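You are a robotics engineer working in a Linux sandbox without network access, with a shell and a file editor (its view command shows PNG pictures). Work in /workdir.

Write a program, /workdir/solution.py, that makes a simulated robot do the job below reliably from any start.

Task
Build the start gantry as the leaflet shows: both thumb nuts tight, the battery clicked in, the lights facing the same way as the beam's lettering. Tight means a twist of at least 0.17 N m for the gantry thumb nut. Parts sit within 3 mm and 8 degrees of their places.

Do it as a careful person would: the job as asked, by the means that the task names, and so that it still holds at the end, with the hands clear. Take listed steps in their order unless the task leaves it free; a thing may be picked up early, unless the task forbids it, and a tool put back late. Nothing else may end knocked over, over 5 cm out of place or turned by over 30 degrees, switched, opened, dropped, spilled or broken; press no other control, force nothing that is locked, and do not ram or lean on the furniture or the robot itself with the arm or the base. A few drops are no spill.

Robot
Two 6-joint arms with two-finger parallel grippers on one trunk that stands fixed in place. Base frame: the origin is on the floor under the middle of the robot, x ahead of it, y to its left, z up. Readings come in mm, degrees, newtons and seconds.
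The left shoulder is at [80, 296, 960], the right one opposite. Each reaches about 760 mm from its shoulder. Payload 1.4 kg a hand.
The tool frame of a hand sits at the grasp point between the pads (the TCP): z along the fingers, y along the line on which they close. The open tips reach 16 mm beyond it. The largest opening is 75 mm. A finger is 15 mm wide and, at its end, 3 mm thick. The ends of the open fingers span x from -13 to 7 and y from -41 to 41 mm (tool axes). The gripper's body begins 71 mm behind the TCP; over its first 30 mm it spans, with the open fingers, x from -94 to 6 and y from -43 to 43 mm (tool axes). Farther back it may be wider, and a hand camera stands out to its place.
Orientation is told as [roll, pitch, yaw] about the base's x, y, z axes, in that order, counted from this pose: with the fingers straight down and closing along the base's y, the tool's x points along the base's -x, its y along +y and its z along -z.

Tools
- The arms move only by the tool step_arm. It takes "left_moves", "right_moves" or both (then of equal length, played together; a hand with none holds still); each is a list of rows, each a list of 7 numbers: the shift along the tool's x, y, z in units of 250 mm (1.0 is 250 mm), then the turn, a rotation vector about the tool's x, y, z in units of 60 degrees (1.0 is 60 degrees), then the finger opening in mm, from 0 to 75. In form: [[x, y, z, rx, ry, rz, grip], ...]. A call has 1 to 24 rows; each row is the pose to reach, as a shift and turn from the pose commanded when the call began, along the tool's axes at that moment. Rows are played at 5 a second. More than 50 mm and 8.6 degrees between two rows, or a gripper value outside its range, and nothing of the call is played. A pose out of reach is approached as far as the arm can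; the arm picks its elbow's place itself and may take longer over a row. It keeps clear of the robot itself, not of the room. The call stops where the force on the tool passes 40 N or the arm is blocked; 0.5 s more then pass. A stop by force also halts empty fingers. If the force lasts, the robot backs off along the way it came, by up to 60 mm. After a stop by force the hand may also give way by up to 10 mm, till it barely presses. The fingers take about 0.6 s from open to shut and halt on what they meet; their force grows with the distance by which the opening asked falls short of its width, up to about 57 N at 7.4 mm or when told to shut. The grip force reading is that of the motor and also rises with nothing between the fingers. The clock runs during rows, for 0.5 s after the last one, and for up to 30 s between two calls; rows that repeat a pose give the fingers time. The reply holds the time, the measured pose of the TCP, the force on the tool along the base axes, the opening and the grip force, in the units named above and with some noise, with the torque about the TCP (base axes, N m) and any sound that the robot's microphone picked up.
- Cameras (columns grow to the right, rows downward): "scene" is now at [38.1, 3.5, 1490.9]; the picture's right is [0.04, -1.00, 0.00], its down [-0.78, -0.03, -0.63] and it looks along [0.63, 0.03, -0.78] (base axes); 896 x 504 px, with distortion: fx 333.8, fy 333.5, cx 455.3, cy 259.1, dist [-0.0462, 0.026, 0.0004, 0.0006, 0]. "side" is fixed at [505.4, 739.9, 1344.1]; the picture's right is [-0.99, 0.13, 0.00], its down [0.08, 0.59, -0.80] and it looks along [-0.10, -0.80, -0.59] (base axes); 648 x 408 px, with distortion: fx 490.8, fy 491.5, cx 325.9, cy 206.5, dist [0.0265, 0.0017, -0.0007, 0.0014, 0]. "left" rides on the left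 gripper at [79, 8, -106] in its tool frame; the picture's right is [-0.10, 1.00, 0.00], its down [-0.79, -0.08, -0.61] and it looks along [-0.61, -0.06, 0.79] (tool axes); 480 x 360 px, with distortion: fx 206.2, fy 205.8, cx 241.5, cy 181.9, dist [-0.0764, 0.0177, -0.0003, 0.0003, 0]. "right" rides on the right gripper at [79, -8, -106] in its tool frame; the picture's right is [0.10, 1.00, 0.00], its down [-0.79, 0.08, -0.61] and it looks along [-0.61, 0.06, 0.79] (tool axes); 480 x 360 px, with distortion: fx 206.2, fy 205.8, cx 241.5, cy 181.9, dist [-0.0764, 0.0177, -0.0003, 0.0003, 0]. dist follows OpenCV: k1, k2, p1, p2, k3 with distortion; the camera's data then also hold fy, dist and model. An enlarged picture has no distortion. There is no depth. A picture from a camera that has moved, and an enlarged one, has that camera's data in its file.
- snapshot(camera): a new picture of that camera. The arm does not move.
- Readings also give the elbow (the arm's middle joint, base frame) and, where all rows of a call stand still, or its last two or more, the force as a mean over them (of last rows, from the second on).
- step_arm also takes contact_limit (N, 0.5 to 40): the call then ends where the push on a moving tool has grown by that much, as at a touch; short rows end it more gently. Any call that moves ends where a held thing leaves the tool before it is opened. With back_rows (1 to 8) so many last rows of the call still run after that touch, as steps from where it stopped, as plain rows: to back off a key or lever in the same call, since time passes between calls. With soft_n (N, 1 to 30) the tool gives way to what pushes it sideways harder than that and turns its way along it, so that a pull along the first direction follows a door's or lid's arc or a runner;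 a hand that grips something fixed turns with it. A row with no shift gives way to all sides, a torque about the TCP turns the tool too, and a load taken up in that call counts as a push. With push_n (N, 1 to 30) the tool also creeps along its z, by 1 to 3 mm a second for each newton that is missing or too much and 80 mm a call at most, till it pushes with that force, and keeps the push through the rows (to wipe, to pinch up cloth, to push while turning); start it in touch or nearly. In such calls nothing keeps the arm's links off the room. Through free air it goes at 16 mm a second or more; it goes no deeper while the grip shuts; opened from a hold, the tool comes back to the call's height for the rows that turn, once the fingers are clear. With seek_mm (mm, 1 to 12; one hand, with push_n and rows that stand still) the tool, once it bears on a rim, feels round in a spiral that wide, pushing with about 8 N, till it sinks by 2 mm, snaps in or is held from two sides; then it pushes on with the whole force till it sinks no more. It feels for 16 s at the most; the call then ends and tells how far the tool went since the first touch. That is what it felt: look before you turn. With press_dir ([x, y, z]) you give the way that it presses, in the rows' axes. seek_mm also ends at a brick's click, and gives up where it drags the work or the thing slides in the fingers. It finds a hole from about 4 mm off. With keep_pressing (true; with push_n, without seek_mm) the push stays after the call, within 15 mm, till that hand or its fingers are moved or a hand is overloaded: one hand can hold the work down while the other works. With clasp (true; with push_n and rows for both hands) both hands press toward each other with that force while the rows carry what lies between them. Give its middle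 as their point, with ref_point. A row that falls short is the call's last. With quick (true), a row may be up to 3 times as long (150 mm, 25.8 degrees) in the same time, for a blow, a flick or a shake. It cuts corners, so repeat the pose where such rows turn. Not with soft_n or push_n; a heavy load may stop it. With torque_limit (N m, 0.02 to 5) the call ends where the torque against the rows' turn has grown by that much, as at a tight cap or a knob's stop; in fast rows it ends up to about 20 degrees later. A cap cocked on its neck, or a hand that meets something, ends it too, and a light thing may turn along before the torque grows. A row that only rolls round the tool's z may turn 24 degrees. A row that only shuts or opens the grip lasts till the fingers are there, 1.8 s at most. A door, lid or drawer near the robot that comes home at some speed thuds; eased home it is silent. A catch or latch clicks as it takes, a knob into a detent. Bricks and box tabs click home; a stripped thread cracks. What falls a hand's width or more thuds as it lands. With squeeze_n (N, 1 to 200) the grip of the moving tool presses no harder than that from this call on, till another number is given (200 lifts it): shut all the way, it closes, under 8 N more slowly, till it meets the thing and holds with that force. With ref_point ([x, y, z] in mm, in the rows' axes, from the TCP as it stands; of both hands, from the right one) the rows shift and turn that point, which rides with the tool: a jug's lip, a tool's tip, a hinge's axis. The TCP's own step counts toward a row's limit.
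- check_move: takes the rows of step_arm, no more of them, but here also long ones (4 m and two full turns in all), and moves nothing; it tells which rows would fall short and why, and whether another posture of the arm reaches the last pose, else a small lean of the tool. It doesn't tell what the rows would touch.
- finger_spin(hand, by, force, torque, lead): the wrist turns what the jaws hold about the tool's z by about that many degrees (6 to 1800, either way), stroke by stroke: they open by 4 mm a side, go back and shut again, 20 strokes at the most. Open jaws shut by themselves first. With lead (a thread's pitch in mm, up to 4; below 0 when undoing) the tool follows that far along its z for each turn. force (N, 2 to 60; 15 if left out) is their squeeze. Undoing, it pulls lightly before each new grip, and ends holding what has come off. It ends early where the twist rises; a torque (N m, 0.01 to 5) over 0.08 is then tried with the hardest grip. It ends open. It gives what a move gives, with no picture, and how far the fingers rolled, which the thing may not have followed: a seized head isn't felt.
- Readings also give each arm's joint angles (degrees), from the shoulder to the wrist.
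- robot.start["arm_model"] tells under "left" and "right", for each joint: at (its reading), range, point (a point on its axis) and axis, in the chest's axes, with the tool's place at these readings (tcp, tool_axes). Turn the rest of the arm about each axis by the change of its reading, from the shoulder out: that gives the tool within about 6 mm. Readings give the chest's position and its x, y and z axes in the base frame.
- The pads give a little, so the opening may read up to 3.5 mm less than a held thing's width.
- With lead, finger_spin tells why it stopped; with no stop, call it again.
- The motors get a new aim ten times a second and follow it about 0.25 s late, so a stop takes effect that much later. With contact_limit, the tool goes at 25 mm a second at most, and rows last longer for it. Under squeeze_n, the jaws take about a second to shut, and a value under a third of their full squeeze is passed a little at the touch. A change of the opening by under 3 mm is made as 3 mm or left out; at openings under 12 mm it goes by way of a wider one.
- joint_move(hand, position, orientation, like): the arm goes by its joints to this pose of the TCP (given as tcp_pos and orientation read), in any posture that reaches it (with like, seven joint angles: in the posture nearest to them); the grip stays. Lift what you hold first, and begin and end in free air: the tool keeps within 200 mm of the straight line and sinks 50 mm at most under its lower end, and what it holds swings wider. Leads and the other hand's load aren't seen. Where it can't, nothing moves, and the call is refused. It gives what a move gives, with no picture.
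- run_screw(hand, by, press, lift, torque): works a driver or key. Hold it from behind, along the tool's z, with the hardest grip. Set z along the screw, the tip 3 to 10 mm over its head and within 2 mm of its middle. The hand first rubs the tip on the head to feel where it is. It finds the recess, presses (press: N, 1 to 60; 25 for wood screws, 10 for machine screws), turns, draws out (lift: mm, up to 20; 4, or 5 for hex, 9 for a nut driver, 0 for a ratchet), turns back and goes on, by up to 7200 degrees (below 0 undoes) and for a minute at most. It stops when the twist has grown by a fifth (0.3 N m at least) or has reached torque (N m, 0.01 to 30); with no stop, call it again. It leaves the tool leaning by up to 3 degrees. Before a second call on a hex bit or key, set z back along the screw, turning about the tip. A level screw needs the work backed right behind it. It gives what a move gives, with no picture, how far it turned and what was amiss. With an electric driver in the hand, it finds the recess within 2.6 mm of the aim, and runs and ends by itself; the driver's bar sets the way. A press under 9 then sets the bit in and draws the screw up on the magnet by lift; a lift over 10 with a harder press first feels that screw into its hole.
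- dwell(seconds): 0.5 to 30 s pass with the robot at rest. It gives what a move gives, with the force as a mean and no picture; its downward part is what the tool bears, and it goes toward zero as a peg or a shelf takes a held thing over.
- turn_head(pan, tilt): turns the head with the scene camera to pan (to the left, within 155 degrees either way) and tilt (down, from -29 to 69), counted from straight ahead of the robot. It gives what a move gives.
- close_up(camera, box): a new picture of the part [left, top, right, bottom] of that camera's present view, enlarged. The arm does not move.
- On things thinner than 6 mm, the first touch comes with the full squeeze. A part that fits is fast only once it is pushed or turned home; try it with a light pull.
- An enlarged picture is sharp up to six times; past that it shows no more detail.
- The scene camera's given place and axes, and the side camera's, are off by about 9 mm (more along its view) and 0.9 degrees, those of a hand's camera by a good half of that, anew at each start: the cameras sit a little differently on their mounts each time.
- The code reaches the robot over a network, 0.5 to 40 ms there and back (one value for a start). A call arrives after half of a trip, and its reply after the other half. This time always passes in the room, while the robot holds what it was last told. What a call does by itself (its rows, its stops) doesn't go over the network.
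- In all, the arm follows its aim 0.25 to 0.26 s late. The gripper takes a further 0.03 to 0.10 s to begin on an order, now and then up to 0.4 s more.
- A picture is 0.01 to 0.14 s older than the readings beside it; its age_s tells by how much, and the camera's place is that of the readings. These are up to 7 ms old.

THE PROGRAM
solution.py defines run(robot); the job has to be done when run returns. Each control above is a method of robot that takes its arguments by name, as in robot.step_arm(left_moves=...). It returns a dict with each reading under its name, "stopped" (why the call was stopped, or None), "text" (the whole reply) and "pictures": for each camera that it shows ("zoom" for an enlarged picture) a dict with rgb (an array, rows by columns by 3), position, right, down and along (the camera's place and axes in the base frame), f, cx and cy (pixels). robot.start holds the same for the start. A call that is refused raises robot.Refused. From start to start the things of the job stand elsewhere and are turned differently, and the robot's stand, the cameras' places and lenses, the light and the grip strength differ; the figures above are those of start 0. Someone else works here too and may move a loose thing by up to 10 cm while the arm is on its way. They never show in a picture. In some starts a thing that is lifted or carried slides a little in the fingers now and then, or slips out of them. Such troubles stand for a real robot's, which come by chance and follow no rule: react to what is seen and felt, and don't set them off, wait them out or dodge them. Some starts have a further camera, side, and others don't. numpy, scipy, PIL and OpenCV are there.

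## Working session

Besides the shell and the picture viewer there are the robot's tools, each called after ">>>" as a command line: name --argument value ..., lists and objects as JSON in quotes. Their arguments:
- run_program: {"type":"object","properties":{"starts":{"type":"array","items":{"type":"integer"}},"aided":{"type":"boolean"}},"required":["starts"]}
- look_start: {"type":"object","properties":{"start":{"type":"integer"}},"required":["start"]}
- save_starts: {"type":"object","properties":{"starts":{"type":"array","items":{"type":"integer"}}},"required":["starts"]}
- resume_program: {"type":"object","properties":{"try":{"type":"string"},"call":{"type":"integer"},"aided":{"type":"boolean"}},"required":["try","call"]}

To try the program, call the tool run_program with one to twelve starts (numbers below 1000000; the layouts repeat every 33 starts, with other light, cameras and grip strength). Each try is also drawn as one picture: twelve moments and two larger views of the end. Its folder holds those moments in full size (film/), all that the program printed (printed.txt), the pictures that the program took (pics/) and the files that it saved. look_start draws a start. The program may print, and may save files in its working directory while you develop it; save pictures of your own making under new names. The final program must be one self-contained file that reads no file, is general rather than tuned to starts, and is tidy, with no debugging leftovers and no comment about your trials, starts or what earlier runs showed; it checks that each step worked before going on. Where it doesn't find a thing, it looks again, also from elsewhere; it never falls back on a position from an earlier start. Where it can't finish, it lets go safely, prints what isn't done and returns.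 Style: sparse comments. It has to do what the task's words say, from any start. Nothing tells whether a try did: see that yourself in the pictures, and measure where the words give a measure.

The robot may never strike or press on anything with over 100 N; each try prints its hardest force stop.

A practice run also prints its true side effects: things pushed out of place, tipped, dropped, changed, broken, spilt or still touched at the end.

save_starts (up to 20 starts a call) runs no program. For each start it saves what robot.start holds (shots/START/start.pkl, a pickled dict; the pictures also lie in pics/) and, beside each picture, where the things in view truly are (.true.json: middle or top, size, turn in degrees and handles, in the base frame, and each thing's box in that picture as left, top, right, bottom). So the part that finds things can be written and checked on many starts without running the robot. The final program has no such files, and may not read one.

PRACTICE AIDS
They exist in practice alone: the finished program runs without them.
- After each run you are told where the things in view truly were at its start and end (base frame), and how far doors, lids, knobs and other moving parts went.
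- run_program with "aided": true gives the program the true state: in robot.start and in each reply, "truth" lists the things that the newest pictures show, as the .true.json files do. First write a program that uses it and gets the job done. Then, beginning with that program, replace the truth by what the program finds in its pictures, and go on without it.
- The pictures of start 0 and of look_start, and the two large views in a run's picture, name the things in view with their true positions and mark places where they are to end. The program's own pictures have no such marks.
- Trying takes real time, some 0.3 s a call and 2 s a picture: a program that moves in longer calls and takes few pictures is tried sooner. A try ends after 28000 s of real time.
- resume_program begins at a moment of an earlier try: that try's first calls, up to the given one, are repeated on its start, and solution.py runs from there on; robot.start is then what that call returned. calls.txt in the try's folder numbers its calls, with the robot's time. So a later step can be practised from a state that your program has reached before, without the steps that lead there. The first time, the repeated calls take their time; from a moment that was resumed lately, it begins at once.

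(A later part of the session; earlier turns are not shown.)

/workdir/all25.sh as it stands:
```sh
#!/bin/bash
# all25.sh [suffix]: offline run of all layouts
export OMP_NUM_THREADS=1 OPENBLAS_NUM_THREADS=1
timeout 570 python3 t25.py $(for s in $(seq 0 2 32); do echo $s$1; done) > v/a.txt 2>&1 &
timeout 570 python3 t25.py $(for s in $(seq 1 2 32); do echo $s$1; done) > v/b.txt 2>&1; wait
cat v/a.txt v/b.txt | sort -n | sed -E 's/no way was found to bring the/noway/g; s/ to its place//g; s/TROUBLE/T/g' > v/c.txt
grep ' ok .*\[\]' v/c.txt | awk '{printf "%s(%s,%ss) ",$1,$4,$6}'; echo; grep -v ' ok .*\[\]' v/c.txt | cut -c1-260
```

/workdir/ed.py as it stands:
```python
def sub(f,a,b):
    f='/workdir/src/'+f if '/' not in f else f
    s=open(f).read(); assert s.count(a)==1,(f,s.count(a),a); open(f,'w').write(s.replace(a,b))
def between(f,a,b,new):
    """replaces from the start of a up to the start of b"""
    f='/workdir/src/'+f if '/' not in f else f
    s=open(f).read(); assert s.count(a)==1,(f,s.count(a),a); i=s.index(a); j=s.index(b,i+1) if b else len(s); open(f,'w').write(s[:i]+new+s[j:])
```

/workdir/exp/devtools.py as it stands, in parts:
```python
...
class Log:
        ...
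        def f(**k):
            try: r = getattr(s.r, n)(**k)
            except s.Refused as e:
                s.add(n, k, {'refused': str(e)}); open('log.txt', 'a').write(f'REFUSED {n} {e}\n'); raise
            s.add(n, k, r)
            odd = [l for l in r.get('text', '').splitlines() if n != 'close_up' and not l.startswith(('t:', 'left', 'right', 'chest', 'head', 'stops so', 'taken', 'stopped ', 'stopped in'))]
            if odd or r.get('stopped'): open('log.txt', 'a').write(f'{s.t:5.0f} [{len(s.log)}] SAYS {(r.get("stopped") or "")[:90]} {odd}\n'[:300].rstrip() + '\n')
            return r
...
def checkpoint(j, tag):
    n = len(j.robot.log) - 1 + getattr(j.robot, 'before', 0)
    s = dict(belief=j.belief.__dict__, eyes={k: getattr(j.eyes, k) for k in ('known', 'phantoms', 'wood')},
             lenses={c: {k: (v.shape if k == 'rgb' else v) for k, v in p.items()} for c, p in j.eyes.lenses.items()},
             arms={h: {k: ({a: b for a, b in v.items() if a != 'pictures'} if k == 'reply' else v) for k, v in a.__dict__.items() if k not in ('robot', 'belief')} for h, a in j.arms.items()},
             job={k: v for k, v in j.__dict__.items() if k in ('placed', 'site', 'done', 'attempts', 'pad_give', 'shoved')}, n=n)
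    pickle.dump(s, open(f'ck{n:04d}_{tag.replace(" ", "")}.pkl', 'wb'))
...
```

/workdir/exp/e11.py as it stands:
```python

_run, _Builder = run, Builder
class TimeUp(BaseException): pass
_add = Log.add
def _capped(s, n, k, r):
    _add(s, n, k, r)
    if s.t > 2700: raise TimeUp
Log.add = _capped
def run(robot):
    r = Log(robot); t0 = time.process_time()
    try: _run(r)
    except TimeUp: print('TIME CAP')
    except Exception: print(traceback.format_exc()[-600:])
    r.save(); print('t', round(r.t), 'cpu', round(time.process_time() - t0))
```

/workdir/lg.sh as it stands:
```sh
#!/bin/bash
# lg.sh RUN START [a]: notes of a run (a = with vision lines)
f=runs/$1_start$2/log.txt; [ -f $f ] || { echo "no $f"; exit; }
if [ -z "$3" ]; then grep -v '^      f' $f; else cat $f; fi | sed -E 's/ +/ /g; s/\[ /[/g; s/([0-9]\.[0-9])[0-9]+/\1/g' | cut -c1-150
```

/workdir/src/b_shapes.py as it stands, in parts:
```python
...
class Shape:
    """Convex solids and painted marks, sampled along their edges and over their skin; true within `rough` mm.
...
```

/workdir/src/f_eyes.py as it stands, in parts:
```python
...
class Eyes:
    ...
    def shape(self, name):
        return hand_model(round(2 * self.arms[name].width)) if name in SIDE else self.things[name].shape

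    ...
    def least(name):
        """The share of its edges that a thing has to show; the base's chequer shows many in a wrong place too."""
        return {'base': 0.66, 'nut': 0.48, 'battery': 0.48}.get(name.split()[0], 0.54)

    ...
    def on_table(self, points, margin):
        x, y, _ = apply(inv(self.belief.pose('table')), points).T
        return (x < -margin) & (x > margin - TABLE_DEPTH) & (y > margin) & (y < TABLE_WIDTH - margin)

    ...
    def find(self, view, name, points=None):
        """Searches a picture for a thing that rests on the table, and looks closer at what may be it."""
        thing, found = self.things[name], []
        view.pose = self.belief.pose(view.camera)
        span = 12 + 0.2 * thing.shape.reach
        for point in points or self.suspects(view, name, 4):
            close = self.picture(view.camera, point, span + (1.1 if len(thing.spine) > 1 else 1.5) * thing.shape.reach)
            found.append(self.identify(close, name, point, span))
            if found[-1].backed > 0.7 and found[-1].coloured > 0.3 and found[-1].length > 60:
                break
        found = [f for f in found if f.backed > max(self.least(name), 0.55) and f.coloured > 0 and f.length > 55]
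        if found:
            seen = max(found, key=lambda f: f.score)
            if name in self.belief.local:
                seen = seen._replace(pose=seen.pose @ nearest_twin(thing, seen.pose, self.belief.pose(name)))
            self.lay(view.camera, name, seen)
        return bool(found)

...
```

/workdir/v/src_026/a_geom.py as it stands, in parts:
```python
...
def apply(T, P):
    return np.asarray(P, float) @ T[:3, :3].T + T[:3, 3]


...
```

View /workdir/v/m.png

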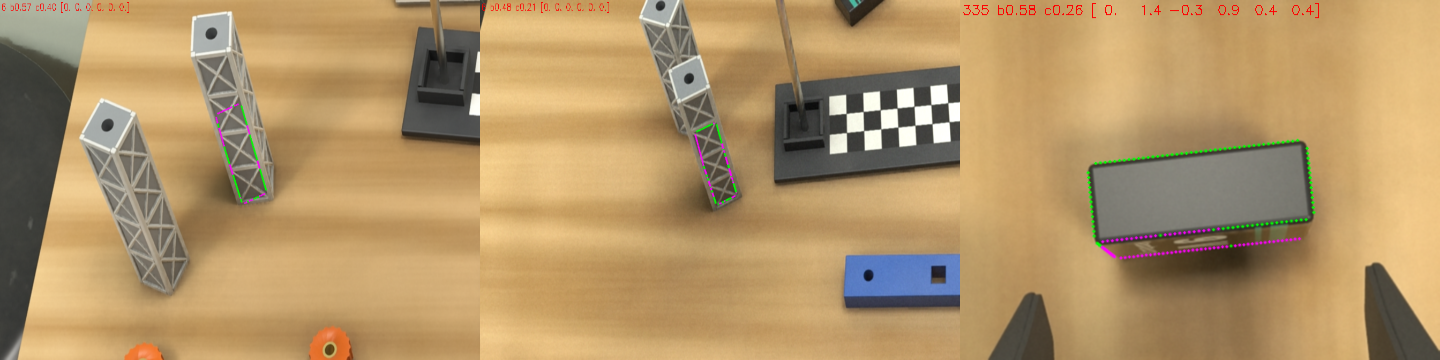

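```bash
cd /workdir
./all25.sh; cat t25.py | head -70
```

```text
1(14,29s) 2(14,10s) 4(15,18s) 5(14,33s) 6(16,21s) 7(12,13s) 8(14,14s) 9(12,11s) 10(15,17s) 11(16,24s) 12(15,20s) 13(14,11s) 14(15,20s) 15(16,22s) 16(13,13s) 17(11,6s) 18(14,15s) 19(14,18s) 20(11,6s) 21(15,20s) 22(13,12s) 23(15,21s) 25(13,17s) 26(13,14s) 27(14,17s) 28(12,9s) 29(12,9s) 30(13,19s) 31(15,20s) 32(14,25s) 
0 ok picks 16 cpu 16 ['leaving battery None', 'shove battery L 5 t55 by [-42 73 0 ] 4']
3 ok picks 16 cpu 11 ['leaving nut 2 None', 'shove nut 2 L 13 t55 by [-38 22 0 ] 4']
24 ok picks 18 cpu 20 ['leaving beam None', 'leaving nut 1 None', 'shove beam L 4 t30 by [-73 42 0 ] 4', 'shove nut 1 L 5 t55 by [-73 42 0 ] 4']
"""offline kinematic run of the whole job: t25.py START[:mod].. ; mod = seed for random tumbling/moving of parts"""
from dev import *
import traceback,io,contextlib
OUT=[]
Hands.note=lambda s,t:OUT.append(t) if t.startswith(('==','TROUBLE','leaving','site','FAKE')) else None
Eyes.trace=lambda *a:None
def fake_play(orders,**o):
    for arm,(c,_) in orders.items():
        arm.belief.read[arm.hand]=np.array(c[-1]);arm.width=max(arm.grip,getattr(arm,'hw',0));arm.aim=fk(arm.hand,np.array(c[-1]));arm.robot.t+=.2*len(c)+.5
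import dev;dev.play=fake_play
class V:
    def __init__(s,c): s.camera=c
Eyes.picture=lambda s,c,*a:V(c);Eyes.measure=lambda *a,**k:True
Hands.review=lambda *a:None;Hands.recognise=lambda *a:True
Arm.settle=lambda s,T,*a,**k:(s.line(T),True)[1]
Arm.sink=lambda *a:0;Arm.wiggle=lambda *a:0
Arm.regain=lambda s:None
def _press(s,*a): s.heard='snap'
Arm.press=_press
def shut(s,hand,name,width,squeeze=0):
    a=s.arms[hand];a.hw=width;a.fingers(0);a.reply={hand+'_contact_force':0}
Hands.shut=shut
_f=Arm.fingers
def fingers(s,w,**k):
    if w>0: s.hw=0
    _f(s,w)
Arm.fingers=fingers
def enter(s,hand,name,S,c): s.arms[hand].line(s.tool(name,S,0));return True
Builder.enter=enter;Builder.run_home=lambda *a:True
def screw(s,name):
    hand=max(SIDE,key=lambda h:len(s.stroke(h,name)[0]));tools,path=s.stroke(hand,name);s.note(f'== screw {hand} {7.8*len(path):.0f}')
    if len(path)<6: raise Trouble('no stroke')
    s.park(OTHER[hand]);s.approach(hand,name,inv(s.pose(name))@tools[2],NUT_WIDTH+OPENING);s.withdraw(hand)
    s.placed[name]=tf(np.r_[s.placed[name][:2,3],NUT_SEAT]);s.sits(name,[hand+' camera'])
Builder.screw=screw
_sh,_shs=Hands.shove,Hands.shoves
def shove(s,name,*k):
    opts=_shs(s,name);srch=s.search
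    def search(w):
        t=[t for t in OUT if t.startswith('== shove')][-1];e=[o[3] for o in opts if f'by {o[1]}' in t][0]
        s.belief.put(name,None,e,np.eye(6)*1e-6);s.eyes.known.append(name);srch(w)
    s.search=search
    try: return _sh(s,name,*k)
    finally: del s.search
Hands.shove=shove
_sb=Builder.set_base_down
def sb(s,holds): _sb(s,holds)
Arm.strain=lambda *a,**k:np.zeros(6)
_cmd=Arm.commands
Arm.commands=lambda s,p,f=0:_cmd(s,p)
START=pickle.load(open('shots/0/start.pkl','rb'))
class R: start=START;Refused=KeyError;t=0
def layout(s):
    f=f'v/layout{s}.pkl'
    if not os.path.exists(f):
        c=pickle.load(open(sorted(glob.glob(f'runs/*_start{s}/ck*make_room*'))[-1],'rb'));b=Belief();b.__dict__.update(c['belief'])
        pickle.dump(({n:b.pose(n) for n in c['eyes']['known']},b.pose('table')),open(f,'wb'))
    return pickle.load(open(f,'rb'))
BASE=Builder(R())
def fresh(s,mod=None):
    j=copy.copy(BASE);j.robot=R();j.belief=Belief();j.arms={h:Arm(j.robot,j.belief,h) for h in SIDE};j.eyes=Eyes(j.robot,j.belief,j.arms,j.things)
    j.seats,j.placed,j.done,j.site=all_seats(),{},set(),None;j.attempts=collections.Counter();j.shoved=collections.Counter();j.grasps={n:copy.copy(g) for n,g in BASE.grasps.items()}
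    for h in SIDE: j.belief.errors[h]*=0;j.belief.read[h]=PARKED[h].copy()
    j.belief.put(SCENE,'robot',tf((40,0,1490)),np.eye(6)*1e-6)
    th,table=layout(s);j.belief.put('table',None,table,np.eye(6)*1e-6)
    for n,T in th.items(): j.belief.put(n,None,T,np.eye(6)*1e-6);j.eyes.known.append(n)
    if mod is not None:
        rng=np.random.default_rng(mod*100+s)
        for n in j.seats:
            if n not in th or rng.random()<.35:
```

```bash
cd /workdir && grep -h "TROUBLE" runs/01[5-9]_*/log.txt runs/02*/log.txt | sed -E 's/^ *[0-9]+ (\[[0-9]+\] )?//' | cut -c1-70 | sort | uniq -c | sort -rn | head -30; grep -l "slipped" runs/*/log.txt; grep -h "SAYS" runs/02*/log.txt | sed -E 's/^ *[0-9]+ (\[[0-9]+\] )?//; s/row [0-9]+//; s/[0-9.]+ /N /g' | cut -c1-110 | sort | uniq -c | sort -rn | head
```

```text
     34 TROUBLE the battery does not lie as expected
     21 TROUBLE the tower 2 does not lie as expected
     19 TROUBLE no way was found to bring the flag to its place
     17 TROUBLE no way was found to bring the battery to its place
     12 TROUBLE the nut 1 was not seen over its place
     10 TROUBLE the nut 2 is no longer there
      8 TROUBLE the nut 1 did not go in
      8 TROUBLE the battery did not go in
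      8 TROUBLE no way was found to bring the nut 1 to its place
      7 TROUBLE the flag is no longer there
      6 TROUBLE the battery is no longer there
      6 TROUBLE no place was found to put the beam down
      5 TROUBLE the nut 2 was not found
      5 TROUBLE the nut 2 does not lie as expected
      5 TROUBLE the flag does not lie as expected
      5 TROUBLE the battery does not sit in its place
      4 TROUBLE the tower 1 does not lie as expected
      4 TROUBLE stopped in row 7 (left hand): the arm was blocked; the command
      3 TROUBLE the yellow light did not go in
      3 TROUBLE the tower 1 is no longer there
      3 TROUBLE the beam is no longer there
      3 TROUBLE the battery is not free to be taken so
      2 TROUBLE the tower 2 is no longer there
      2 TROUBLE the green light did not go in
      2 TROUBLE the beam does not lie as expected
      2 TROUBLE the battery was not found
      2 TROUBLE the battery did not click
      2 TROUBLE stopped in row 5 (left hand): the arm was blocked; the command
      1 TROUBLE the tower 2 has slipped
      1 TROUBLE the tower 2 did not go in
runs/015_start28/log.txt
      9 SAYS stopped in  (left hand): the torque grew by the amount asked; the commanded pose is  []
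      8 SAYS stopped in  (right hand): the torque grew by the amount asked; the commanded pose is []
      7 SAYS  ['heard: snap']
      5 SAYS stopped in  (left hand): the torque grew by the amount asked; the commanded pose is n []
      3 SAYS stopped in  (right hand): the torque grew by the amount asked; the commanded pose is  []
      3 SAYS stopped in  (left hand): the arm was blocked; the commanded pose is now the measured  []
      2 SAYS stopped in  (right hand): the held thing left the tool; the commanded pose is now the []
      1 SAYS stopped in  (left hand): the held thing left the tool; the commanded pose is now the  []
      1 SAYS stopped in  (left hand): the force on the tool passed its limit at N N (the reading []
      1 SAYS  ['heard: thud, thud, thud']
```

```bash
cd /workdir && grep -B6 -A10 "held thing left" runs/02*/log.txt | grep -v "^--" | sed -E 's#runs/##; s#/log.txt##' | cut -c1-170 | head -60
```

```text
023_start11-      f040 89 t118 right base b0.76 c0.79 L2390 [ 0.5 -0.2 -0.8  0.1 -0.  -0. ]
023_start11-      f041 91 t120 right base b0.75 c0.79 L2372 [-0.1 -0.3 -0.8 -0.  -0.1  0.2]
023_start11-  123 [94] width 5.8 of 6 force 55.0
023_start11-  124 [95] width 5.8 of 6 force 55.2
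023_start11-  126 [96] carry sag {'left': np.float64(6.381484614553074), 'right': np.float64(3.363896476935224)} weight {'left': 4.0, 'right': 4.0} off [ 0.14 -2.04 -6.38
023_start11-  127 [97] carry sag {'left': np.float64(5.905086854868955), 'right': np.float64(3.831410809978138)} weight {'left': np.float64(5.823281318443735), 'right': n
023_start11:  129 [98] SAYS stopped in row 4 (left hand): the held thing left the tool; the commanded pose is now the  []
023_start11-      f042 107 t138 left  base b0.81 c0.57 L1953 [-1.8 -4.7 -1.2  0.   0.5 -0. ]
023_start11-      f043 109 t140 right base b0.74 c0.78 L2487 [-2.5  0.5 -0.8 -0.2  0.2  0.4]
023_start11-  140 [109] base off site [150.2   44.71  -0.11  -0.03   0.22  -4.62]
023_start11:  140 [109] TROUBLE stopped in row 4 (left hand): the held thing left the tool; the commanded pose is now the measured one
023_start11-      f044 119 t156 left  base b0.83 c0.77 L2594 [-0.4  0.  -0.3 -0.   0.1 -0.1]
023_start11-      f045 121 t159 left  base b0.81 c0.78 L2191 [-0.5 -1.   0.   0.2  0.2 -0. ]
023_start11-      f046 123 t160 left  base b0.81 c0.70 L2041 [-0.3 -1.2 -0.1 -0.2  0.1 -0.1]
023_start11-      f047 128 t166 right base b0.77 c0.78 L2454 [ 0.6 -1.  -0.1  0.  -0.2  0.2]
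023_start11-      f048 130 t169 right base b0.76 c0.80 L2403 [-0.3  1.6 -0.4  0.3 -0.1  0.1]
023_start11-      f049 132 t170 right base b0.76 c0.79 L2376 [ 0.1 -0.5 -0.1  0.  -0.1  0.1]
023_start11-  173 [135] width 5.8 of 6 force 55.0
023_start11-  174 [136] width 5.8 of 6 force 55.0
023_start11-  176 [137] carry sag {'left': np.float64(6.729949634800505), 'right': np.float64(5.944900776350892)} weight {'left': 4.0, 'right': 4.0} off [-0.33 -0.41 -6.7
023_start11-  178 [138] carry sag {'left': np.float64(3.6411880857830283), 'right': np.float64(2.775252294520783)} weight {'left': np.float64(5.922842752800144), 'right':
024_start11-      f028 47 t65 right beam b0.84 c0.97 L693 [ 0.9 -3.4  1.2 -0.6  0.5 -0.3] id
024_start11-      f029 47 t65 right beam b0.84 c0.96 L694 [ 1.  -3.2  0.9 -0.5  0.1 -0.3]
024_start11-      f030 50 t69 right beam b0.83 c0.96 L599 [-2.5  1.6  0.5  0.   0.2  0.5]
024_start11-      f031 54 t73 right beam b0.83 c0.96 L447 [-0.8  0.5 -0.  -0.   0.   0.3]
024_start11-   75 [56] width 25.6 of 26 force 54.9
024_start11-      f032 58 t77 right beam b0.78 c0.96 L467 [ 0.3  0.3 -0.4 -0.1 -0.3  0.1]
024_start11:   80 [59] SAYS stopped in row 7 (right hand): the held thing left the tool; the commanded pose is now the []
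024_start11:   80 [60] TROUBLE stopped in row 7 (right hand): the held thing left the tool; the commanded pose is now the measured one
024_start11-   88 [65] ['green light'] seem gone in scene camera
024_start11-      f033 66 t88 scene green light b0.68 c0.73 L143 [  70.9  -10.2   11.1 -118.7   27.4 -119.5] id
024_start11-      f034 67 t88 scene green light b0.34 c0.57 L143 [  66.6   -9.5   11.5 -119.2   26.7 -122. ] id
024_start11-      f035 68 t88 scene beam b0.75 c0.66 L1192 [0. 0. 0. 0. 0. 0.] id
024_start11-   88 [68] == staging beam blocking True later None right 6.9 to [ 360. -340.  740.]
024_start11-      f036 70 t98 right beam b0.82 c0.88 L707 [ 0.9 -1.8 -0.5 -0.1  1.1 -0.3] id
024_start11-      f037 70 t98 right beam b0.82 c0.88 L706 [ 1.2 -1.8 -0.4  0.   0.1 -0.3]
024_start11-      f038 73 t101 right beam b0.86 c0.89 L542 [-1.9  0.4 -1.1 -0.1  0.2  0.1]
024_start11-      f039 77 t104 right beam b0.85 c0.92 L479 [-0.6  0.3 -0.1  0.   0.1  0. ]
024_start11-  110 [82] width 25.6 of 26 force 55.1
024_start12-  948 [790] pressed [ 0.41  0.14  1.46 -1.21 -1.07 -1.2 ]
024_start12-      f394 794 t955 right base b0.83 c0.83 L1781 [-0.3  0.6 -0.2  0.1 -0.   0. ]
024_start12-      f395 794 t955 right nut 2 b0.82 c0.36 L143 [-0.1 -0.1 -0.2  0.3 -0.5  0. ]
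024_start12-      f396 796 t955 left  base b0.76 c0.93 L172 [ 0.3 -0.1 -0.   0.   0.  -0. ]
024_start12-      f397 796 t955 left  nut 2 b0.73 c0.36 L98 [-0.1  0.  -0.  -0.3  0.1 -0. ]
024_start12-  955 [796] pressed [ 0.31  0.18  1.56 -1.38 -1.28 -1.89]
024_start12:  958 [798] SAYS stopped in row 4 (right hand): the held thing left the tool; the commanded pose is now the []
024_start12:  958 [799] TROUBLE stopped in row 4 (right hand): the held thing left the tool; the commanded pose is now the measured one
024_start12-      f398 804 t961 scene nut 2 b0.76 c0.22 L18 [0. 0. 0. 0. 0. 0.] id
024_start12-      f399 808 t969 scene nut 2 b0.53 c0.57 L61 [0. 0. 0. 0. 0. 0.] id
024_start12-      f400 809 t969 scene nut 2 b0.00 c0.00 L0 [0. 0. 0. 0. 0. 0.] id
024_start12-      f401 811 t971 right base b0.85 c0.82 L1759 [ 1.2 -0.4  0.5  0.1 -0.  -0.3]
024_start12-      f402 814 t974 right base b0.69 c0.75 L243 [-1.3  0.7  0.3 -0.1  0.1 -0. ]
024_start12-      f403 816 t974 right nut 2 b0.39 c0.47 L89 [0. 0. 0. 0. 0. 0.] id
024_start12-      f404 817 t974 right nut 2 b0.34 c0.24 L64 [0. 0. 0. 0. 0. 0.] id
024_start12-      f405 820 t979 left  base b0.82 c0.82 L1842 [ 0.3  1.6 -0.9  0.1  0.3 -0.1]
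024_start12-      f406 824 t983 right base b0.83 c0.91 L605 [ 1.5 -2.6 -1.  -0.2 -0.1 -0.1]
024_start12-      f407 828 t989 left  base b0.86 c0.91 L507 [ 0.8  1.   0.3 -0.1 -0.1  0.1]
```

```bash
cd /workdir && python3 - <<'EOF'
from ed import *
sub('f_eyes.py',"""        found = [f for f in found if f.backed > max(self.least(name), 0.55) and f.coloured > 0 and f.length > 55]
""","""        found = [f for f in found if f.backed > max(self.least(name), 0.55) and f.coloured > 0 and f.length > 55
                 and self.on_table(apply(f.pose, thing.shape.centre), 0)]
""")
EOF
python3 t14.py 31 2 | cut -c1-150; python3 build.py exp/e11.py && cp -r src v/src_027
```

```text
_start2 10s n19 lea 0.86/0.89 | tow 0.73/0.74#3 | tow 0.69/0.77#4
start31 15s n18 lea 0.62/0.04 | bea 0.68/0.80#4 | tow 0.84/0.98#2
2925 lines
```

>>> run_program --starts '[69,72,54,57,43,48,64,44]'

```text
start 69: the program ran to its end; ended at 1401 s after 1261 calls; force stops 0; side effects: none; picture: runs/027_start69/film.png
truly, at the start (base frame, mm): gantry base middle [616.0, 41.0, 820.0], turned 87.0 degrees; gantry beam middle [493.0, 15.0, 751.0], turned 81.0 degrees; truss tower middle [504.0, 228.0, 800.0], turned -63.0 degrees; truss tower middle [636.0, 341.0, 800.0], turned -119.0 degrees; red start light middle [357.0, -188.0, 760.0], turned 9.0 degrees; yellow start light middle [409.0, 73.0, 760.0], turned 163.0 degrees; green start light middle [348.0, -50.0, 760.0], turned -151.0 degrees; chequered flag middle [580.0, -165.0, 784.0], turned 86.0 degrees; gantry thumb nut middle [375.0, 138.0, 746.0], turned -32.0 degrees; gantry thumb nut middle [737.0, 370.0, 746.0], turned -128.0 degrees; block battery middle [437.0, 222.0, 749.0], turned 104.0 degrees
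truly, at the end (base frame, mm): gantry base middle [436.0, 15.0, 820.0], turned 85.0 degrees; gantry beam middle [436.0, 14.0, 878.0], turned 85.0 degrees; truss tower middle [447.0, 140.0, 807.0], turned -95.0 degrees; truss tower middle [425.0, -109.0, 807.0], turned -95.0 degrees; red start light middle [434.0, -16.0, 891.0], turned 85.0 degrees; yellow start light middle [438.0, 14.0, 891.0], turned 85.0 degrees; green start light middle [440.0, 44.0, 891.0], turned 84.0 degrees; chequered flag middle [444.0, 100.0, 915.0], turned 85.0 degrees; gantry thumb nut middle [447.0, 139.0, 889.0], turned -81.0 degrees; gantry thumb nut middle [425.0, -110.0, 889.0], turned 150.0 degrees; block battery middle [431.0, -51.0, 911.0], turned 85.0 degrees
truly, parts that move: pedal bin lid turns from 0 (shut) to 94 (open) degrees: -0 at the start, -0 to -0 on the way, -0 at the end
The gantry is built.
t 1400 cpu 98

start 72: the program ran to its end; ended at 2492 s after 2375 calls; force stops 0; side effects: none; picture: runs/027_start72/film.png
truly, at the start (base frame, mm): gantry base middle [518.0, -63.0, 820.0], turned -96.0 degrees; gantry beam middle [289.0, 94.0, 751.0], turned -82.0 degrees; truss tower middle [419.0, 193.0, 800.0], turned -61.0 degrees; truss tower middle [591.0, 362.0, 800.0], turned -74.0 degrees; red start light middle [431.0, -72.0, 760.0], turned 27.0 degrees; yellow start light middle [295.0, -133.0, 760.0], turned 60.0 degrees; green start light middle [499.0, -303.0, 760.0], turned 137.0 degrees; chequered flag middle [324.0, -220.0, 749.0], turned 118.0 degrees; gantry thumb nut middle [283.0, 334.0, 746.0], turned -65.0 degrees; gantry thumb nut middle [471.0, 345.0, 746.0], turned 171.0 degrees; block battery middle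 [504.0, 140.0, 749.0], turned 103.0 degrees; start gantry leaflet middle [665.0, 78.0, 883.0], turned -90.0 degrees
truly, at the end (base frame, mm): gantry base middle [354.0, 62.0, 820.0], turned -91.0 degrees; gantry beam middle [353.0, 62.0, 878.0], turned 89.0 degrees; truss tower middle [355.0, 187.0, 807.0], turned -1.0 degrees; truss tower middle [352.0, -63.0, 807.0], turned 179.0 degrees; red start light middle [354.0, 32.0, 891.0], turned 90.0 degrees; yellow start light middle [355.0, 62.0, 891.0], turned 89.0 degrees; green start light middle [355.0, 92.0, 891.0], turned 88.0 degrees; chequered flag middle [354.0, 148.0, 915.0], turned 90.0 degrees; gantry thumb nut middle [352.0, -63.0, 889.0], turned -63.0 degrees; gantry thumb nut middle [356.0, 187.0, 889.0], turned 125.0 degrees; block battery middle [353.0, -10.0, 906.0], turned 90.0 degrees
truly, parts that move: pedal bin lid turns from 0 (shut) to 94 (open) degrees: -0 at the start, -0 to -0 on the way, -0 at the end
The gantry is built.
t 2491 cpu 199

start 54: the program ran to its end; ended at 1482 s after 1247 calls; force stops 0; side effects: none; picture: runs/027_start54/film.png
truly, at the start (base frame, mm): gantry base middle [612.0, -7.0, 820.0], turned -81.0 degrees; gantry beam middle [417.0, 63.0, 751.0], turned -96.0 degrees; truss tower middle [669.0, 260.0, 800.0], turned -79.0 degrees; truss tower middle [543.0, 310.0, 800.0], turned -78.0 degrees; red start light middle [465.0, -176.0, 760.0], turned 156.0 degrees; yellow start light middle [584.0, -327.0, 752.0], turned 104.0 degrees; green start light middle [491.0, -46.0, 760.0], turned 45.0 degrees; chequered flag middle [416.0, -240.0, 784.0], turned -179.0 degrees; gantry thumb nut middle [506.0, 98.0, 746.0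], turned 103.0 degrees; gantry thumb nut middle [389.0, 245.0, 746.0], turned 142.0 degrees; block battery middle [470.0, 298.0, 749.0], turned -127.0 degrees
truly, at the end (base frame, mm): gantry base middle [386.0, 25.0, 820.0], turned -89.0 degrees; gantry beam middle [386.0, 24.0, 878.0], turned -89.0 degrees; truss tower middle [384.0, 150.0, 807.0], turned -89.0 degrees; truss tower middle [389.0, -100.0, 807.0], turned -179.0 degrees; red start light middle [384.0, 54.0, 891.0], turned -89.0 degrees; yellow start light middle [385.0, 24.0, 891.0], turned -89.0 degrees; green start light middle [385.0, -6.0, 891.0], turned -89.0 degrees; chequered flag middle [388.0, -62.0, 915.0], turned -88.0 degrees; gantry thumb nut middle [383.0, 150.0, 889.0], turned 115.0 degrees; gantry thumb nut middle [389.0, -100.0, 889.0], turned 134.0 degrees; block battery middle [385.0, 96.0, 906.0], turned -89.0 degrees
truly, parts that move: pedal bin lid turns from 0 (shut) to 94 (open) degrees: -0 at the start, -0 to -0 on the way, -0 at the end
The gantry is built.
t 1481 cpu 98

start 57: the program ran to its end; ended at 503 s after 506 calls; force stops 0; side effects: none; picture: runs/027_start57/film.png
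truly, at the start (base frame, mm): gantry base middle [546.0, -39.0, 820.0], turned -89.0 degrees; gantry beam middle [617.0, 29.0, 751.0], turned -91.0 degrees; truss tower middle [657.0, 205.0, 800.0], turned -117.0 degrees; truss tower middle [525.0, 300.0, 800.0], turned -80.0 degrees; red start light middle [433.0, -206.0, 760.0], turned -110.0 degrees; yellow start light middle [481.0, -476.0, 752.0], turned -9.0 degrees; green start light middle [382.0, -241.0, 760.0], turned 61.0 degrees; chequered flag middle [423.0, -11.0, 784.0], turned -110.0 degrees; gantry thumb nut middle [447.0, 110.0, 746.0], turned -84.0 degrees; gantry thumb nut middle [761.0, 182.0, 746.0], turned -146.0 degrees; block battery middle [433.0, 175.0, 749.0], turned -11.0 degrees
truly, at the end (base frame, mm): gantry base middle [409.0, -14.0, 820.0], turned -79.0 degrees; gantry beam middle [409.0, -14.0, 878.0], turned -79.0 degrees; truss tower middle [385.0, 109.0, 807.0], turned -78.0 degrees; truss tower middle [434.0, -136.0, 807.0], turned -169.0 degrees; red start light middle [433.0, -206.0, 760.0], turned -110.0 degrees; yellow start light middle [481.0, -476.0, 752.0], turned -9.0 degrees; green start light middle [382.0, -241.0, 760.0], turned 61.0 degrees; chequered flag middle [409.0, -370.0, 749.0], turned 150.0 degrees; gantry thumb nut middle [447.0, 110.0, 746.0], turned -84.0 degrees; gantry thumb nut middle [768.0, 173.0, 746.0], turned -137.0 degrees; block battery middle [433.0, 175.0, 749.0], turned -11.0 degrees
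truly, parts that move: pedal bin lid turns from 0 (shut) to 94 (open) degrees: -0 at the start, -0 to -0 on the way, -0 at the end
Could not go on: no way was found to bring the nut 1 to its place.
Not done: nut 1, nut 2, battery, red light, green light, yellow light, flag.
t 503 cpu 65

start 43: the program ran to its end; ended at 1709 s after 1684 calls; force stops 0; side effects: none; picture: runs/027_start43/film.png
truly, at the start (base frame, mm): gantry base middle [463.0, 5.0, 820.0], turned -90.0 degrees; gantry beam middle [545.0, -112.0, 751.0], turned 94.0 degrees; truss tower middle [444.0, 283.0, 800.0], turned -122.0 degrees; truss tower middle [582.0, 373.0, 800.0], turned -93.0 degrees; red start light middle [578.0, -353.0, 760.0], turned 67.0 degrees; yellow start light middle [361.0, -164.0, 760.0], turned 43.0 degrees; green start light middle [345.0, -51.0, 760.0], turned -148.0 degrees; chequered flag middle [447.0, -192.0, 784.0], turned -6.0 degrees; gantry thumb nut middle [593.0, 111.0, 746.0], turned -173.0 degrees; gantry thumb nut middle [464.0, 365.0, 746.0], turned -139.0 degrees; block battery middle [358.0, 31.0, 749.0], turned 124.0 degrees; start gantry leaflet middle [704.0, 57.0, 883.0], turned -92.0 degrees
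truly, at the end (base frame, mm): gantry base middle [411.0, 15.0, 820.0], turned -88.0 degrees; gantry beam middle [410.0, 15.0, 878.0], turned 92.0 degrees; truss tower middle [405.0, 140.0, 807.0], turned -88.0 degrees; truss tower middle [415.0, -110.0, 807.0], turned -178.0 degrees; red start light middle [413.0, -15.0, 891.0], turned 92.0 degrees; yellow start light middle [412.0, 15.0, 891.0], turned 92.0 degrees; green start light middle [411.0, 45.0, 891.0], turned 93.0 degrees; chequered flag middle [407.0, 101.0, 915.0], turned 93.0 degrees; gantry thumb nut middle [406.0, 140.0, 889.0], turned 162.0 degrees; gantry thumb nut middle [416.0, -110.0, 889.0], turned 107.0 degrees; block battery middle [413.0, -57.0, 906.0], turned 93.0 degrees
truly, parts that move: pedal bin lid turns from 0 (shut) to 94 (open) degrees: -0 at the start, -0 to -0 on the way, -0 at the end
The gantry is built.
t 1708 cpu 124

start 48: the program ran to its end; ended at 1627 s after 1529 calls; force stops 0; side effects: none; picture: runs/027_start48/film.png
truly, at the start (base frame, mm): gantry base middle [503.0, -50.0, 820.0], turned 83.0 degrees; gantry beam middle [381.0, -189.0, 751.0], turned -102.0 degrees; truss tower middle [525.0, 207.0, 800.0], turned -128.0 degrees; truss tower middle [650.0, 198.0, 800.0], turned -111.0 degrees; red start light middle [595.0, -146.0, 760.0], turned 161.0 degrees; yellow start light middle [413.0, -518.0, 752.0], turned -30.0 degrees; green start light middle [328.0, -396.0, 760.0], turned -14.0 degrees; chequered flag middle [596.0, -342.0, 784.0], turned -103.0 degrees; gantry thumb nut middle [403.0, 17.0, 746.0], turned -30.0 degrees; gantry thumb nut middle [376.0, 96.0, 746.0], turned 156.0 degrees; block battery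 middle [326.0, 293.0, 749.0], turned -69.0 degrees
truly, at the end (base frame, mm): gantry base middle [401.0, -10.0, 820.0], turned 90.0 degrees; gantry beam middle [401.0, -11.0, 878.0], turned -90.0 degrees; truss tower middle [400.0, 115.0, 807.0], turned -90.0 degrees; truss tower middle [402.0, -135.0, 807.0], turned -179.0 degrees; red start light middle [399.0, 20.0, 891.0], turned -89.0 degrees; yellow start light middle [399.0, -11.0, 891.0], turned -89.0 degrees; green start light middle [399.0, -41.0, 891.0], turned -89.0 degrees; chequered flag middle [402.0, -97.0, 915.0], turned -89.0 degrees; gantry thumb nut middle [400.0, 115.0, 889.0], turned 17.0 degrees; gantry thumb nut middle [402.0, -135.0, 889.0], turned 75.0 degrees; block battery middle [400.0, 61.0, 906.0], turned 91.0 degrees
truly, parts that move: pedal bin lid turns from 0 (shut) to 94 (open) degrees: -0 at the start, -0 to -0 on the way, -0 at the end
The gantry is built.
t 1626 cpu 103

start 64: the program ran to its end; ended at 440 s after 403 calls; force stops 0; side effects: none; picture: runs/027_start64/film.png
truly, at the start (base frame, mm): gantry base middle [461.0, 50.0, 820.0], turned -76.0 degrees; gantry beam middle [266.0, 170.0, 751.0], turned -99.0 degrees; truss tower middle [596.0, 299.0, 800.0], turned -107.0 degrees; truss tower middle [543.0, 421.0, 800.0], turned -49.0 degrees; red start light middle [463.0, -259.0, 760.0], turned -52.0 degrees; yellow start light middle [311.0, -99.0, 760.0], turned -14.0 degrees; green start light middle [417.0, -382.0, 751.0], turned 155.0 degrees; chequered flag middle [314.0, -259.0, 749.0], turned -141.0 degrees; gantry thumb nut middle [354.0, 183.0, 746.0], turned 93.0 degrees; gantry thumb nut middle [432.0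, 319.0, 746.0], turned -43.0 degrees; block battery middle [586.0, 363.0, 749.0], turned 139.0 degrees; start gantry leaflet middle [628.0, 37.0, 883.0], turned -88.0 degrees
truly, at the end (base frame, mm): gantry base middle [461.0, 50.0, 820.0], turned -76.0 degrees; gantry beam middle [266.0, 170.0, 751.0], turned -99.0 degrees; truss tower middle [596.0, 299.0, 800.0], turned -107.0 degrees; truss tower middle [543.0, 421.0, 800.0], turned -49.0 degrees; red start light middle [463.0, -259.0, 760.0], turned -52.0 degrees; yellow start light middle [311.0, -99.0, 760.0], turned -14.0 degrees; green start light middle [417.0, -382.0, 751.0], turned 155.0 degrees; chequered flag middle [314.0, -259.0, 749.0], turned -141.0 degrees; gantry thumb nut middle [354.0, 183.0, 746.0], turned 93.0 degrees; gantry thumb nut middle [432.0, 319.0, 746.0], turned -43.0 degrees; block battery middle [586.0, 363.0, 749.0], turned 139.0 degrees
Could not go on: the cameras do not agree on the base.
Not done: tower 1, tower 2, beam, nut 1, nut 2, battery, red light, green light, yellow light, flag.
t 440 cpu 104

start 44: the program ran to its end; ended at 1386 s after 1176 calls; force stops 0; side effects: none; picture: runs/027_start44/film.png
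truly, at the start (base frame, mm): gantry base middle [549.0, 85.0, 820.0], turned -93.0 degrees; gantry beam middle [423.0, 82.0, 751.0], turned -83.0 degrees; truss tower middle [564.0, 325.0, 800.0], turned -66.0 degrees; truss tower middle [509.0, 298.0, 800.0], turned -50.0 degrees; red start light middle [537.0, -212.0, 752.0], turned 154.0 degrees; yellow start light middle [351.0, -154.0, 760.0], turned 118.0 degrees; green start light middle [518.0, -146.0, 760.0], turned -112.0 degrees; chequered flag middle [441.0, -321.0, 784.0], turned -50.0 degrees; gantry thumb nut middle [324.0, 174.0, 746.0], turned -165.0 degrees; gantry thumb nut middle [352.0, 260.0, 746.0], turned 151.0 degrees; block battery middle [421.0, 332.0, 749.0], turned 76.0 degrees; start gantry leaflet middle [700.0, 48.0, 883.0], turned -86.0 degrees
truly, at the end (base frame, mm): gantry base middle [403.0, 36.0, 820.0], turned -96.0 degrees; gantry beam middle [403.0, 36.0, 878.0], turned -96.0 degrees; truss tower middle [391.0, -88.0, 807.0], turned -96.0 degrees; truss tower middle [415.0, 161.0, 807.0], turned -96.0 degrees; red start light middle [405.0, 65.0, 891.0], turned -96.0 degrees; yellow start light middle [402.0, 36.0, 891.0], turned -96.0 degrees; green start light middle [399.0, 6.0, 891.0], turned -96.0 degrees; chequered flag middle [395.0, -50.0, 915.0], turned -95.0 degrees; gantry thumb nut middle [391.0, -88.0, 889.0], turned 140.0 degrees; gantry thumb nut middle [416.0, 160.0, 889.0], turned 59.0 degrees; block battery middle [411.0, 107.0, 906.0], turned 83.0 degrees
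truly, parts that move: pedal bin lid turns from 0 (shut) to 94 (open) degrees: -0 at the start, -0 to -0 on the way, -0 at the end
The gantry is built.
t 1385 cpu 97
```

```bash
cd /workdir && cat br.sh && ./br.sh 027 130 14
```

```text
#!/bin/bash
# br.sh RUN: brief of each start: troubles, sounds, stops, last line
for d in runs/$1_start*; do s=${d##*start}; echo "## $s: $(./lg.sh $1 $s | grep -E 'TROUBLE|SAYS|REFUSED|afresh|shove|gone' | sed -E 's/^ ?([0-9]+) \[[0-9]+\]/\1/; s/TROUBLE the/T/; s/does not lie as expected/unexp/' | cut -c1-${2:-70} | head -${3:-14} | tr '\n' '|')"; done
## 43: 69 T cameras do not agree on the base|615 T nut 1 did not go in|876 SAYS stopped in row 12 (left hand): the torque grew by the amount asked; the commanded pose is []|1160 SAYS stopped in row 3 (right hand): the held thing left the tool; the commanded pose is now the []|1161 TROUBLE stopped in row 3 (right hand): the held thing left the tool; the commanded pose is now the measured one|1276 SAYS stopped in row 14 (right hand): the torque grew by the amount asked; the commanded pose is []|1452 T battery did not go in|1492 SAYS ['heard: snap']|
## 44: 396 SAYS stopped in row 3 (left hand): the torque grew by the amount asked; the commanded pose is n []|628 SAYS stopped in row 14 (left hand): the torque grew by the amount asked; the commanded pose is []|715 SAYS stopped in row 3 (right hand): the torque grew by the amount asked; the commanded pose is []|948 SAYS stopped in row 11 (right hand): the torque grew by the amount asked; the commanded pose is []|1080 SAYS ['heard: snap']|1354 T flag has slipped in the fingers|
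## 48: 670 SAYS stopped in row 15 (left hand): the torque grew by the amount asked; the commanded pose is []|752 SAYS stopped in row 3 (right hand): the torque grew by the amount asked; the commanded pose is []|972 SAYS stopped in row 14 (right hand): the torque grew by the amount asked; the commanded pose is []|1117 SAYS ['heard: snap']|1228 T red light did not go in|1316 T red light did not go in|
## 54: 66 T cameras do not agree on the base|480 SAYS stopped in row 3 (left hand): the torque grew by the amount asked; the commanded pose is n []|708 SAYS stopped in row 22 (left hand): the torque grew by the amount asked; the commanded pose is []|814 SAYS stopped in row 3 (right hand): the torque grew by the amount asked; the commanded pose is []|1046 SAYS stopped in row 23 (right hand): the torque grew by the amount asked; the commanded pose is []|1159 SAYS ['heard: snap']|
## 57: 156 == shove beam left 4.2 tilt 30 by [-73.6 42.5 0. ] 4|396 == shove nut 1 left 5.7 tilt 55 by [-73.6 42.5 0. ] 4|410 T nut 1 is no longer there|412 == shove nut 1 left 5.7 tilt 55 by [-73.6 42.5 0. ] 4|438 == shove nut 1 left 5.8 tilt 55 by [-73.6 42.5 0. ] 4|464 == shove nut 1 left 5.8 tilt 55 by [-73.6 42.5 0. ] 4|492 TROUBLE no way was found to bring the nut 1 to its place|494 TROUBLE no way was found to bring the nut 1 to its place|497 TROUBLE no way was found to bring the nut 1 to its place|499 TROUBLE no way was found to bring the nut 1 to its place|501 TROUBLE no way was found to bring the nut 1 to its place|503 TROUBLE no way was found to bring the nut 1 to its place|
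## 64: 69 T cameras do not agree on the base|131 T cameras do not agree on the base|192 T cameras do not agree on the base|258 T cameras do not agree on the base|320 T cameras do not agree on the base|380 T cameras do not agree on the base|440 T cameras do not agree on the base|
## 69: 651 SAYS stopped in row 24 (right hand): the torque grew by the amount asked; the commanded pose is []|756 SAYS stopped in row 3 (left hand): the torque grew by the amount asked; the commanded pose is n []|981 SAYS stopped in row 13 (left hand): the torque grew by the amount asked; the commanded pose is []|1186 SAYS ['heard: snap']|
## 72: 232 SAYS stopped in row 9 (right hand): the held thing left the tool; the commanded pose is now the []|244 TROUBLE stopped in row 9 (right hand): the held thing left the tool; the commanded pose is now the measured one|579 SAYS stopped in row 3 (left hand): the torque grew by the amount asked; the commanded pose is n []|800 SAYS stopped in row 12 (left hand): the torque grew by the amount asked; the commanded pose is []|902 SAYS stopped in row 3 (right hand): the torque grew by the amount asked; the commanded pose is []|1134 SAYS stopped in row 11 (right hand): the torque grew by the amount asked; the commanded pose is []|1175 T battery is no longer there|1182 T battery unexp|1308 SAYS ['heard: snap']|1632 T flag did not go in|1826 T flag did not go in|2030 T flag did not go in|2351 T flag did not go in|
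```

```bash
cd /workdir && awk '/== battery/{p=1} /== red light/{if(p&&c++>=0)exit} p' runs/027_start69/log.txt | tail -62 | cut -c1-150
```

```text
      f368 915 t1136 right beam b0.71 c0.82 L1120 [-0.3 -0.5 -0.3 -0.1 -0.   0. ]
      f369 915 t1136 right battery b0.76 c0.78 L213 [-0.   0.2 -0.1  0.2  0.2  0. ]
      f370 917 t1136 left  beam b0.62 c0.91 L456 [ 0.2 -0.1 -0.2  0.   0.  -0. ]
      f371 917 t1136 left  battery b0.85 c0.87 L44 [-0.  -0.  -0.   0.   0.1 -0. ]
 1136 [917] seen [ 0.03  0.    5.98  0.64  0.07 -0.27]
 1138 [918] pressed 9 [ 0.06  0.18  4.59  0.69  0.07 -0.27] [2.4, 2.1, 9.1]
 1139 [919] pressed 12 [ 0.18  0.26  4.34  0.72  0.09 -0.26] [1.7, 1.0, 8.2]
 1140 [920] pressed 15 [ 0.12  0.29  4.25  0.73  0.1  -0.26] [1.7, 0.5, 8.8]
 1141 [921] pressed 18 [ 0.21  0.23  4.18  0.71  0.08 -0.26] [1.3, 0.4, 8.4]
 1142 [922] pressed 21 [ 0.21  0.35  4.1   0.72  0.1  -0.23] [0.4, 0.2, 8.4]
 1143 [923] pressed 24 [ 0.24  0.49  4.11  0.72  0.1  -0.22] [2.4, 1.3, 9.3]
 1144 [924] pressed 27 [ 0.08  0.35  3.61  0.71  0.09 -0.26] [3.3, 2.8, 11.6]
 1146 [925] pressed 30 [ 0.04  0.46  3.3   0.7   0.09 -0.25] [3.5, 1.5, 11.1]
 1147 [926] pressed 33 [ 0.11  0.64  2.85  0.68  0.07 -0.22] [3.5, 2.7, 11.5]
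 1148 [927] pressed 36 [ 0.1   0.71  2.64  0.46 -0.1  -0.2 ] [-0.9, -1.3, 6.3]
      f372 930 t1150 right beam b0.78 c0.85 L1380 [-0.1  0.8  0.1  0.  -0.2  0.1]
      f373 930 t1150 right battery b0.77 c0.68 L208 [ 0.7 -0.1 -0.3 -0.  -0.2 -0. ]
      f374 932 t1150 left  beam b0.68 c0.93 L482 [-0.1 -0.6 -0.  -0.  -0.  -0.1]
      f375 932 t1150 left  battery b0.63 c0.67 L43 [ 0.  -0.1 -0.5 -0.1  0.  -0. ]
      f376 937 t1157 right beam b0.68 c0.81 L1123 [ 0.3  0.4  0.7  0.1 -0.1  0. ]
      f377 937 t1157 right battery b0.73 c0.81 L216 [-0.6  0.3 -2.7  0.2 -0.8 -0. ]
      f378 939 t1157 left  beam b0.62 c0.89 L450 [ 0.  -0.3  0.  -0.1  0.   0.1]
      f379 939 t1157 left  battery b0.83 c0.91 L66 [ 0.6 -0.1 -0.7  0.   0.3 -0. ]
      f380 942 t1158 right beam b0.72 c0.82 L1144 [ 0.2 -0.8 -0.8 -0.2  0.1  0.1]
      f381 942 t1158 right battery b0.79 c0.83 L209 [ 0.3 -0.1 -0.3 -0.   0.  -0. ]
      f382 944 t1158 left  beam b0.63 c0.89 L445 [ 0.  -0.2 -0.  -0.   0.   0.1]
      f383 944 t1158 left  battery b0.86 c0.91 L67 [-0.2  0.   0.1  0.   0.1  0. ]
      f384 947 t1160 right beam b0.72 c0.81 L1143 [ 0.3  0.2 -0.2  0.   0.  -0.1]
      f385 947 t1160 right battery b0.80 c0.82 L209 [ 0.3 -0.1 -0.2 -0.  -0.  -0. ]
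      f386 949 t1160 left  beam b0.63 c0.90 L445 [ 0.  -0.2  0.  -0.   0.   0. ]
      f387 949 t1160 left  battery b0.85 c0.91 L67 [-0.2  0.   0.2  0.   0.1  0. ]
 1160 [949] aligned 2 [-0.48 -0.37 10.33 -0.77 -0.47 -0.5 ] way [0.13 0.09] sd [0.14 0.14 0.16 0.13 0.23 0.18]
 1161 [950] sunk [-0.33 -0.    6.08 -0.32 -0.24 -0.47]
      f388 952 t1161 right beam b0.71 c0.83 L1143 [-0.  -0.5 -0.4 -0.1  0.   0. ]
      f389 952 t1161 right battery b0.75 c0.81 L213 [-0.1  0.1 -0.1  0.1  0.2  0. ]
      f390 954 t1161 left  beam b0.62 c0.90 L453 [ 0.1  0.  -0.2  0.   0.   0. ]
      f391 954 t1161 left  battery b0.85 c0.90 L66 [ 0.1 -0.   0.1  0.   0.  -0. ]
 1161 [954] seen [ 0.13  0.05  6.35 -0.23 -0.33 -0.51]
      f392 959 t1165 right beam b0.72 c0.81 L1156 [ 0.5  0.4  0.5  0.1  0.1 -0. ]
      f393 959 t1165 right battery b0.81 c0.84 L210 [ 0.4 -0.1 -0.3 -0.  -0.2  0.1]
      f394 961 t1165 left  beam b0.63 c0.90 L441 [-0.1 -0.1 -0.  -0.   0.  -0. ]
      f395 961 t1165 left  battery b0.87 c0.90 L67 [ 0.1  0.  -0.3  0.   0.1 -0. ]
      f396 969 t1171 right beam b0.72 c0.83 L1148 [-0.3 -0.1 -0.4 -0.   0.1  0. ]
      f397 969 t1171 right battery b0.80 c0.84 L209 [ 0.3 -0.1 -0.2 -0.1 -0.1 -0. ]
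      f398 971 t1171 left  beam b0.63 c0.91 L448 [-0.1 -0.1 -0.  -0.1 -0.   0. ]
      f399 971 t1171 left  battery b0.84 c0.89 L67 [-0.2  0.   0.1  0.   0.1 -0. ]
 1171 [971] aligned 1 [ 1.   -0.72 10.14 -0.19 -0.3  -0.83] way [0.13 0.09] sd [0.15 0.14 0.16 0.12 0.22 0.18]
 1172 [972] sunk [ 0.24 -0.17  6.32  0.21  0.14 -0.83]
 1177 [973] wiggled [ 0.09  0.23  5.52  0.34  0.19 -1.  ]
      f400 975 t1177 right beam b0.70 c0.83 L1133 [-0.5 -0.  -0.5 -0.1  0.   0.1]
      f401 975 t1177 right battery b0.77 c0.81 L213 [-0.   0.1 -0.1  0.1  0.2  0.1]
      f402 977 t1177 left  beam b0.62 c0.90 L456 [ 0.4 -0.2 -0.1  0.  -0.  -0.1]
      f403 977 t1177 left  battery b0.85 c0.87 L52 [-0.  -0.   0.  -0.  -0.1  0. ]
 1177 [977] seen [ 0.17  0.    5.95  0.37  0.1  -1.08]
 1179 [978] pressed 9 [-0.09  0.12  5.53  0.42  0.13 -1.13] [-0.2, -0.2, 6.9]
 1180 [979] pressed 12 [-0.15  0.28  3.85  0.56  0.27 -1.1 ] [-2.2, -1.2, 8.9]
 1181 [980] pressed 15 [-0.19  0.28  3.61  0.56  0.26 -1.1 ] [1.4, 1.2, 10.1]
 1182 [981] pressed 18 [-0.31  0.08  3.15  0.53  0.27 -1.13] [3.4, 2.8, 12.3]
 1184 [982] pressed 21 [-0.17  0.11  3.    0.5   0.25 -1.09] [1.8, 1.9, 11.0]
 1185 [983] pressed 24 [-0.32  0.11  2.98  0.51  0.26 -1.12] [3.8, 3.2, 11.4]
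 1186 [984] SAYS  ['heard: snap']
 1186 [984] pressed 27 [-0.29  0.22  0.88  0.51  0.23 -1.11] [2.0, 2.8, 9.5]
```

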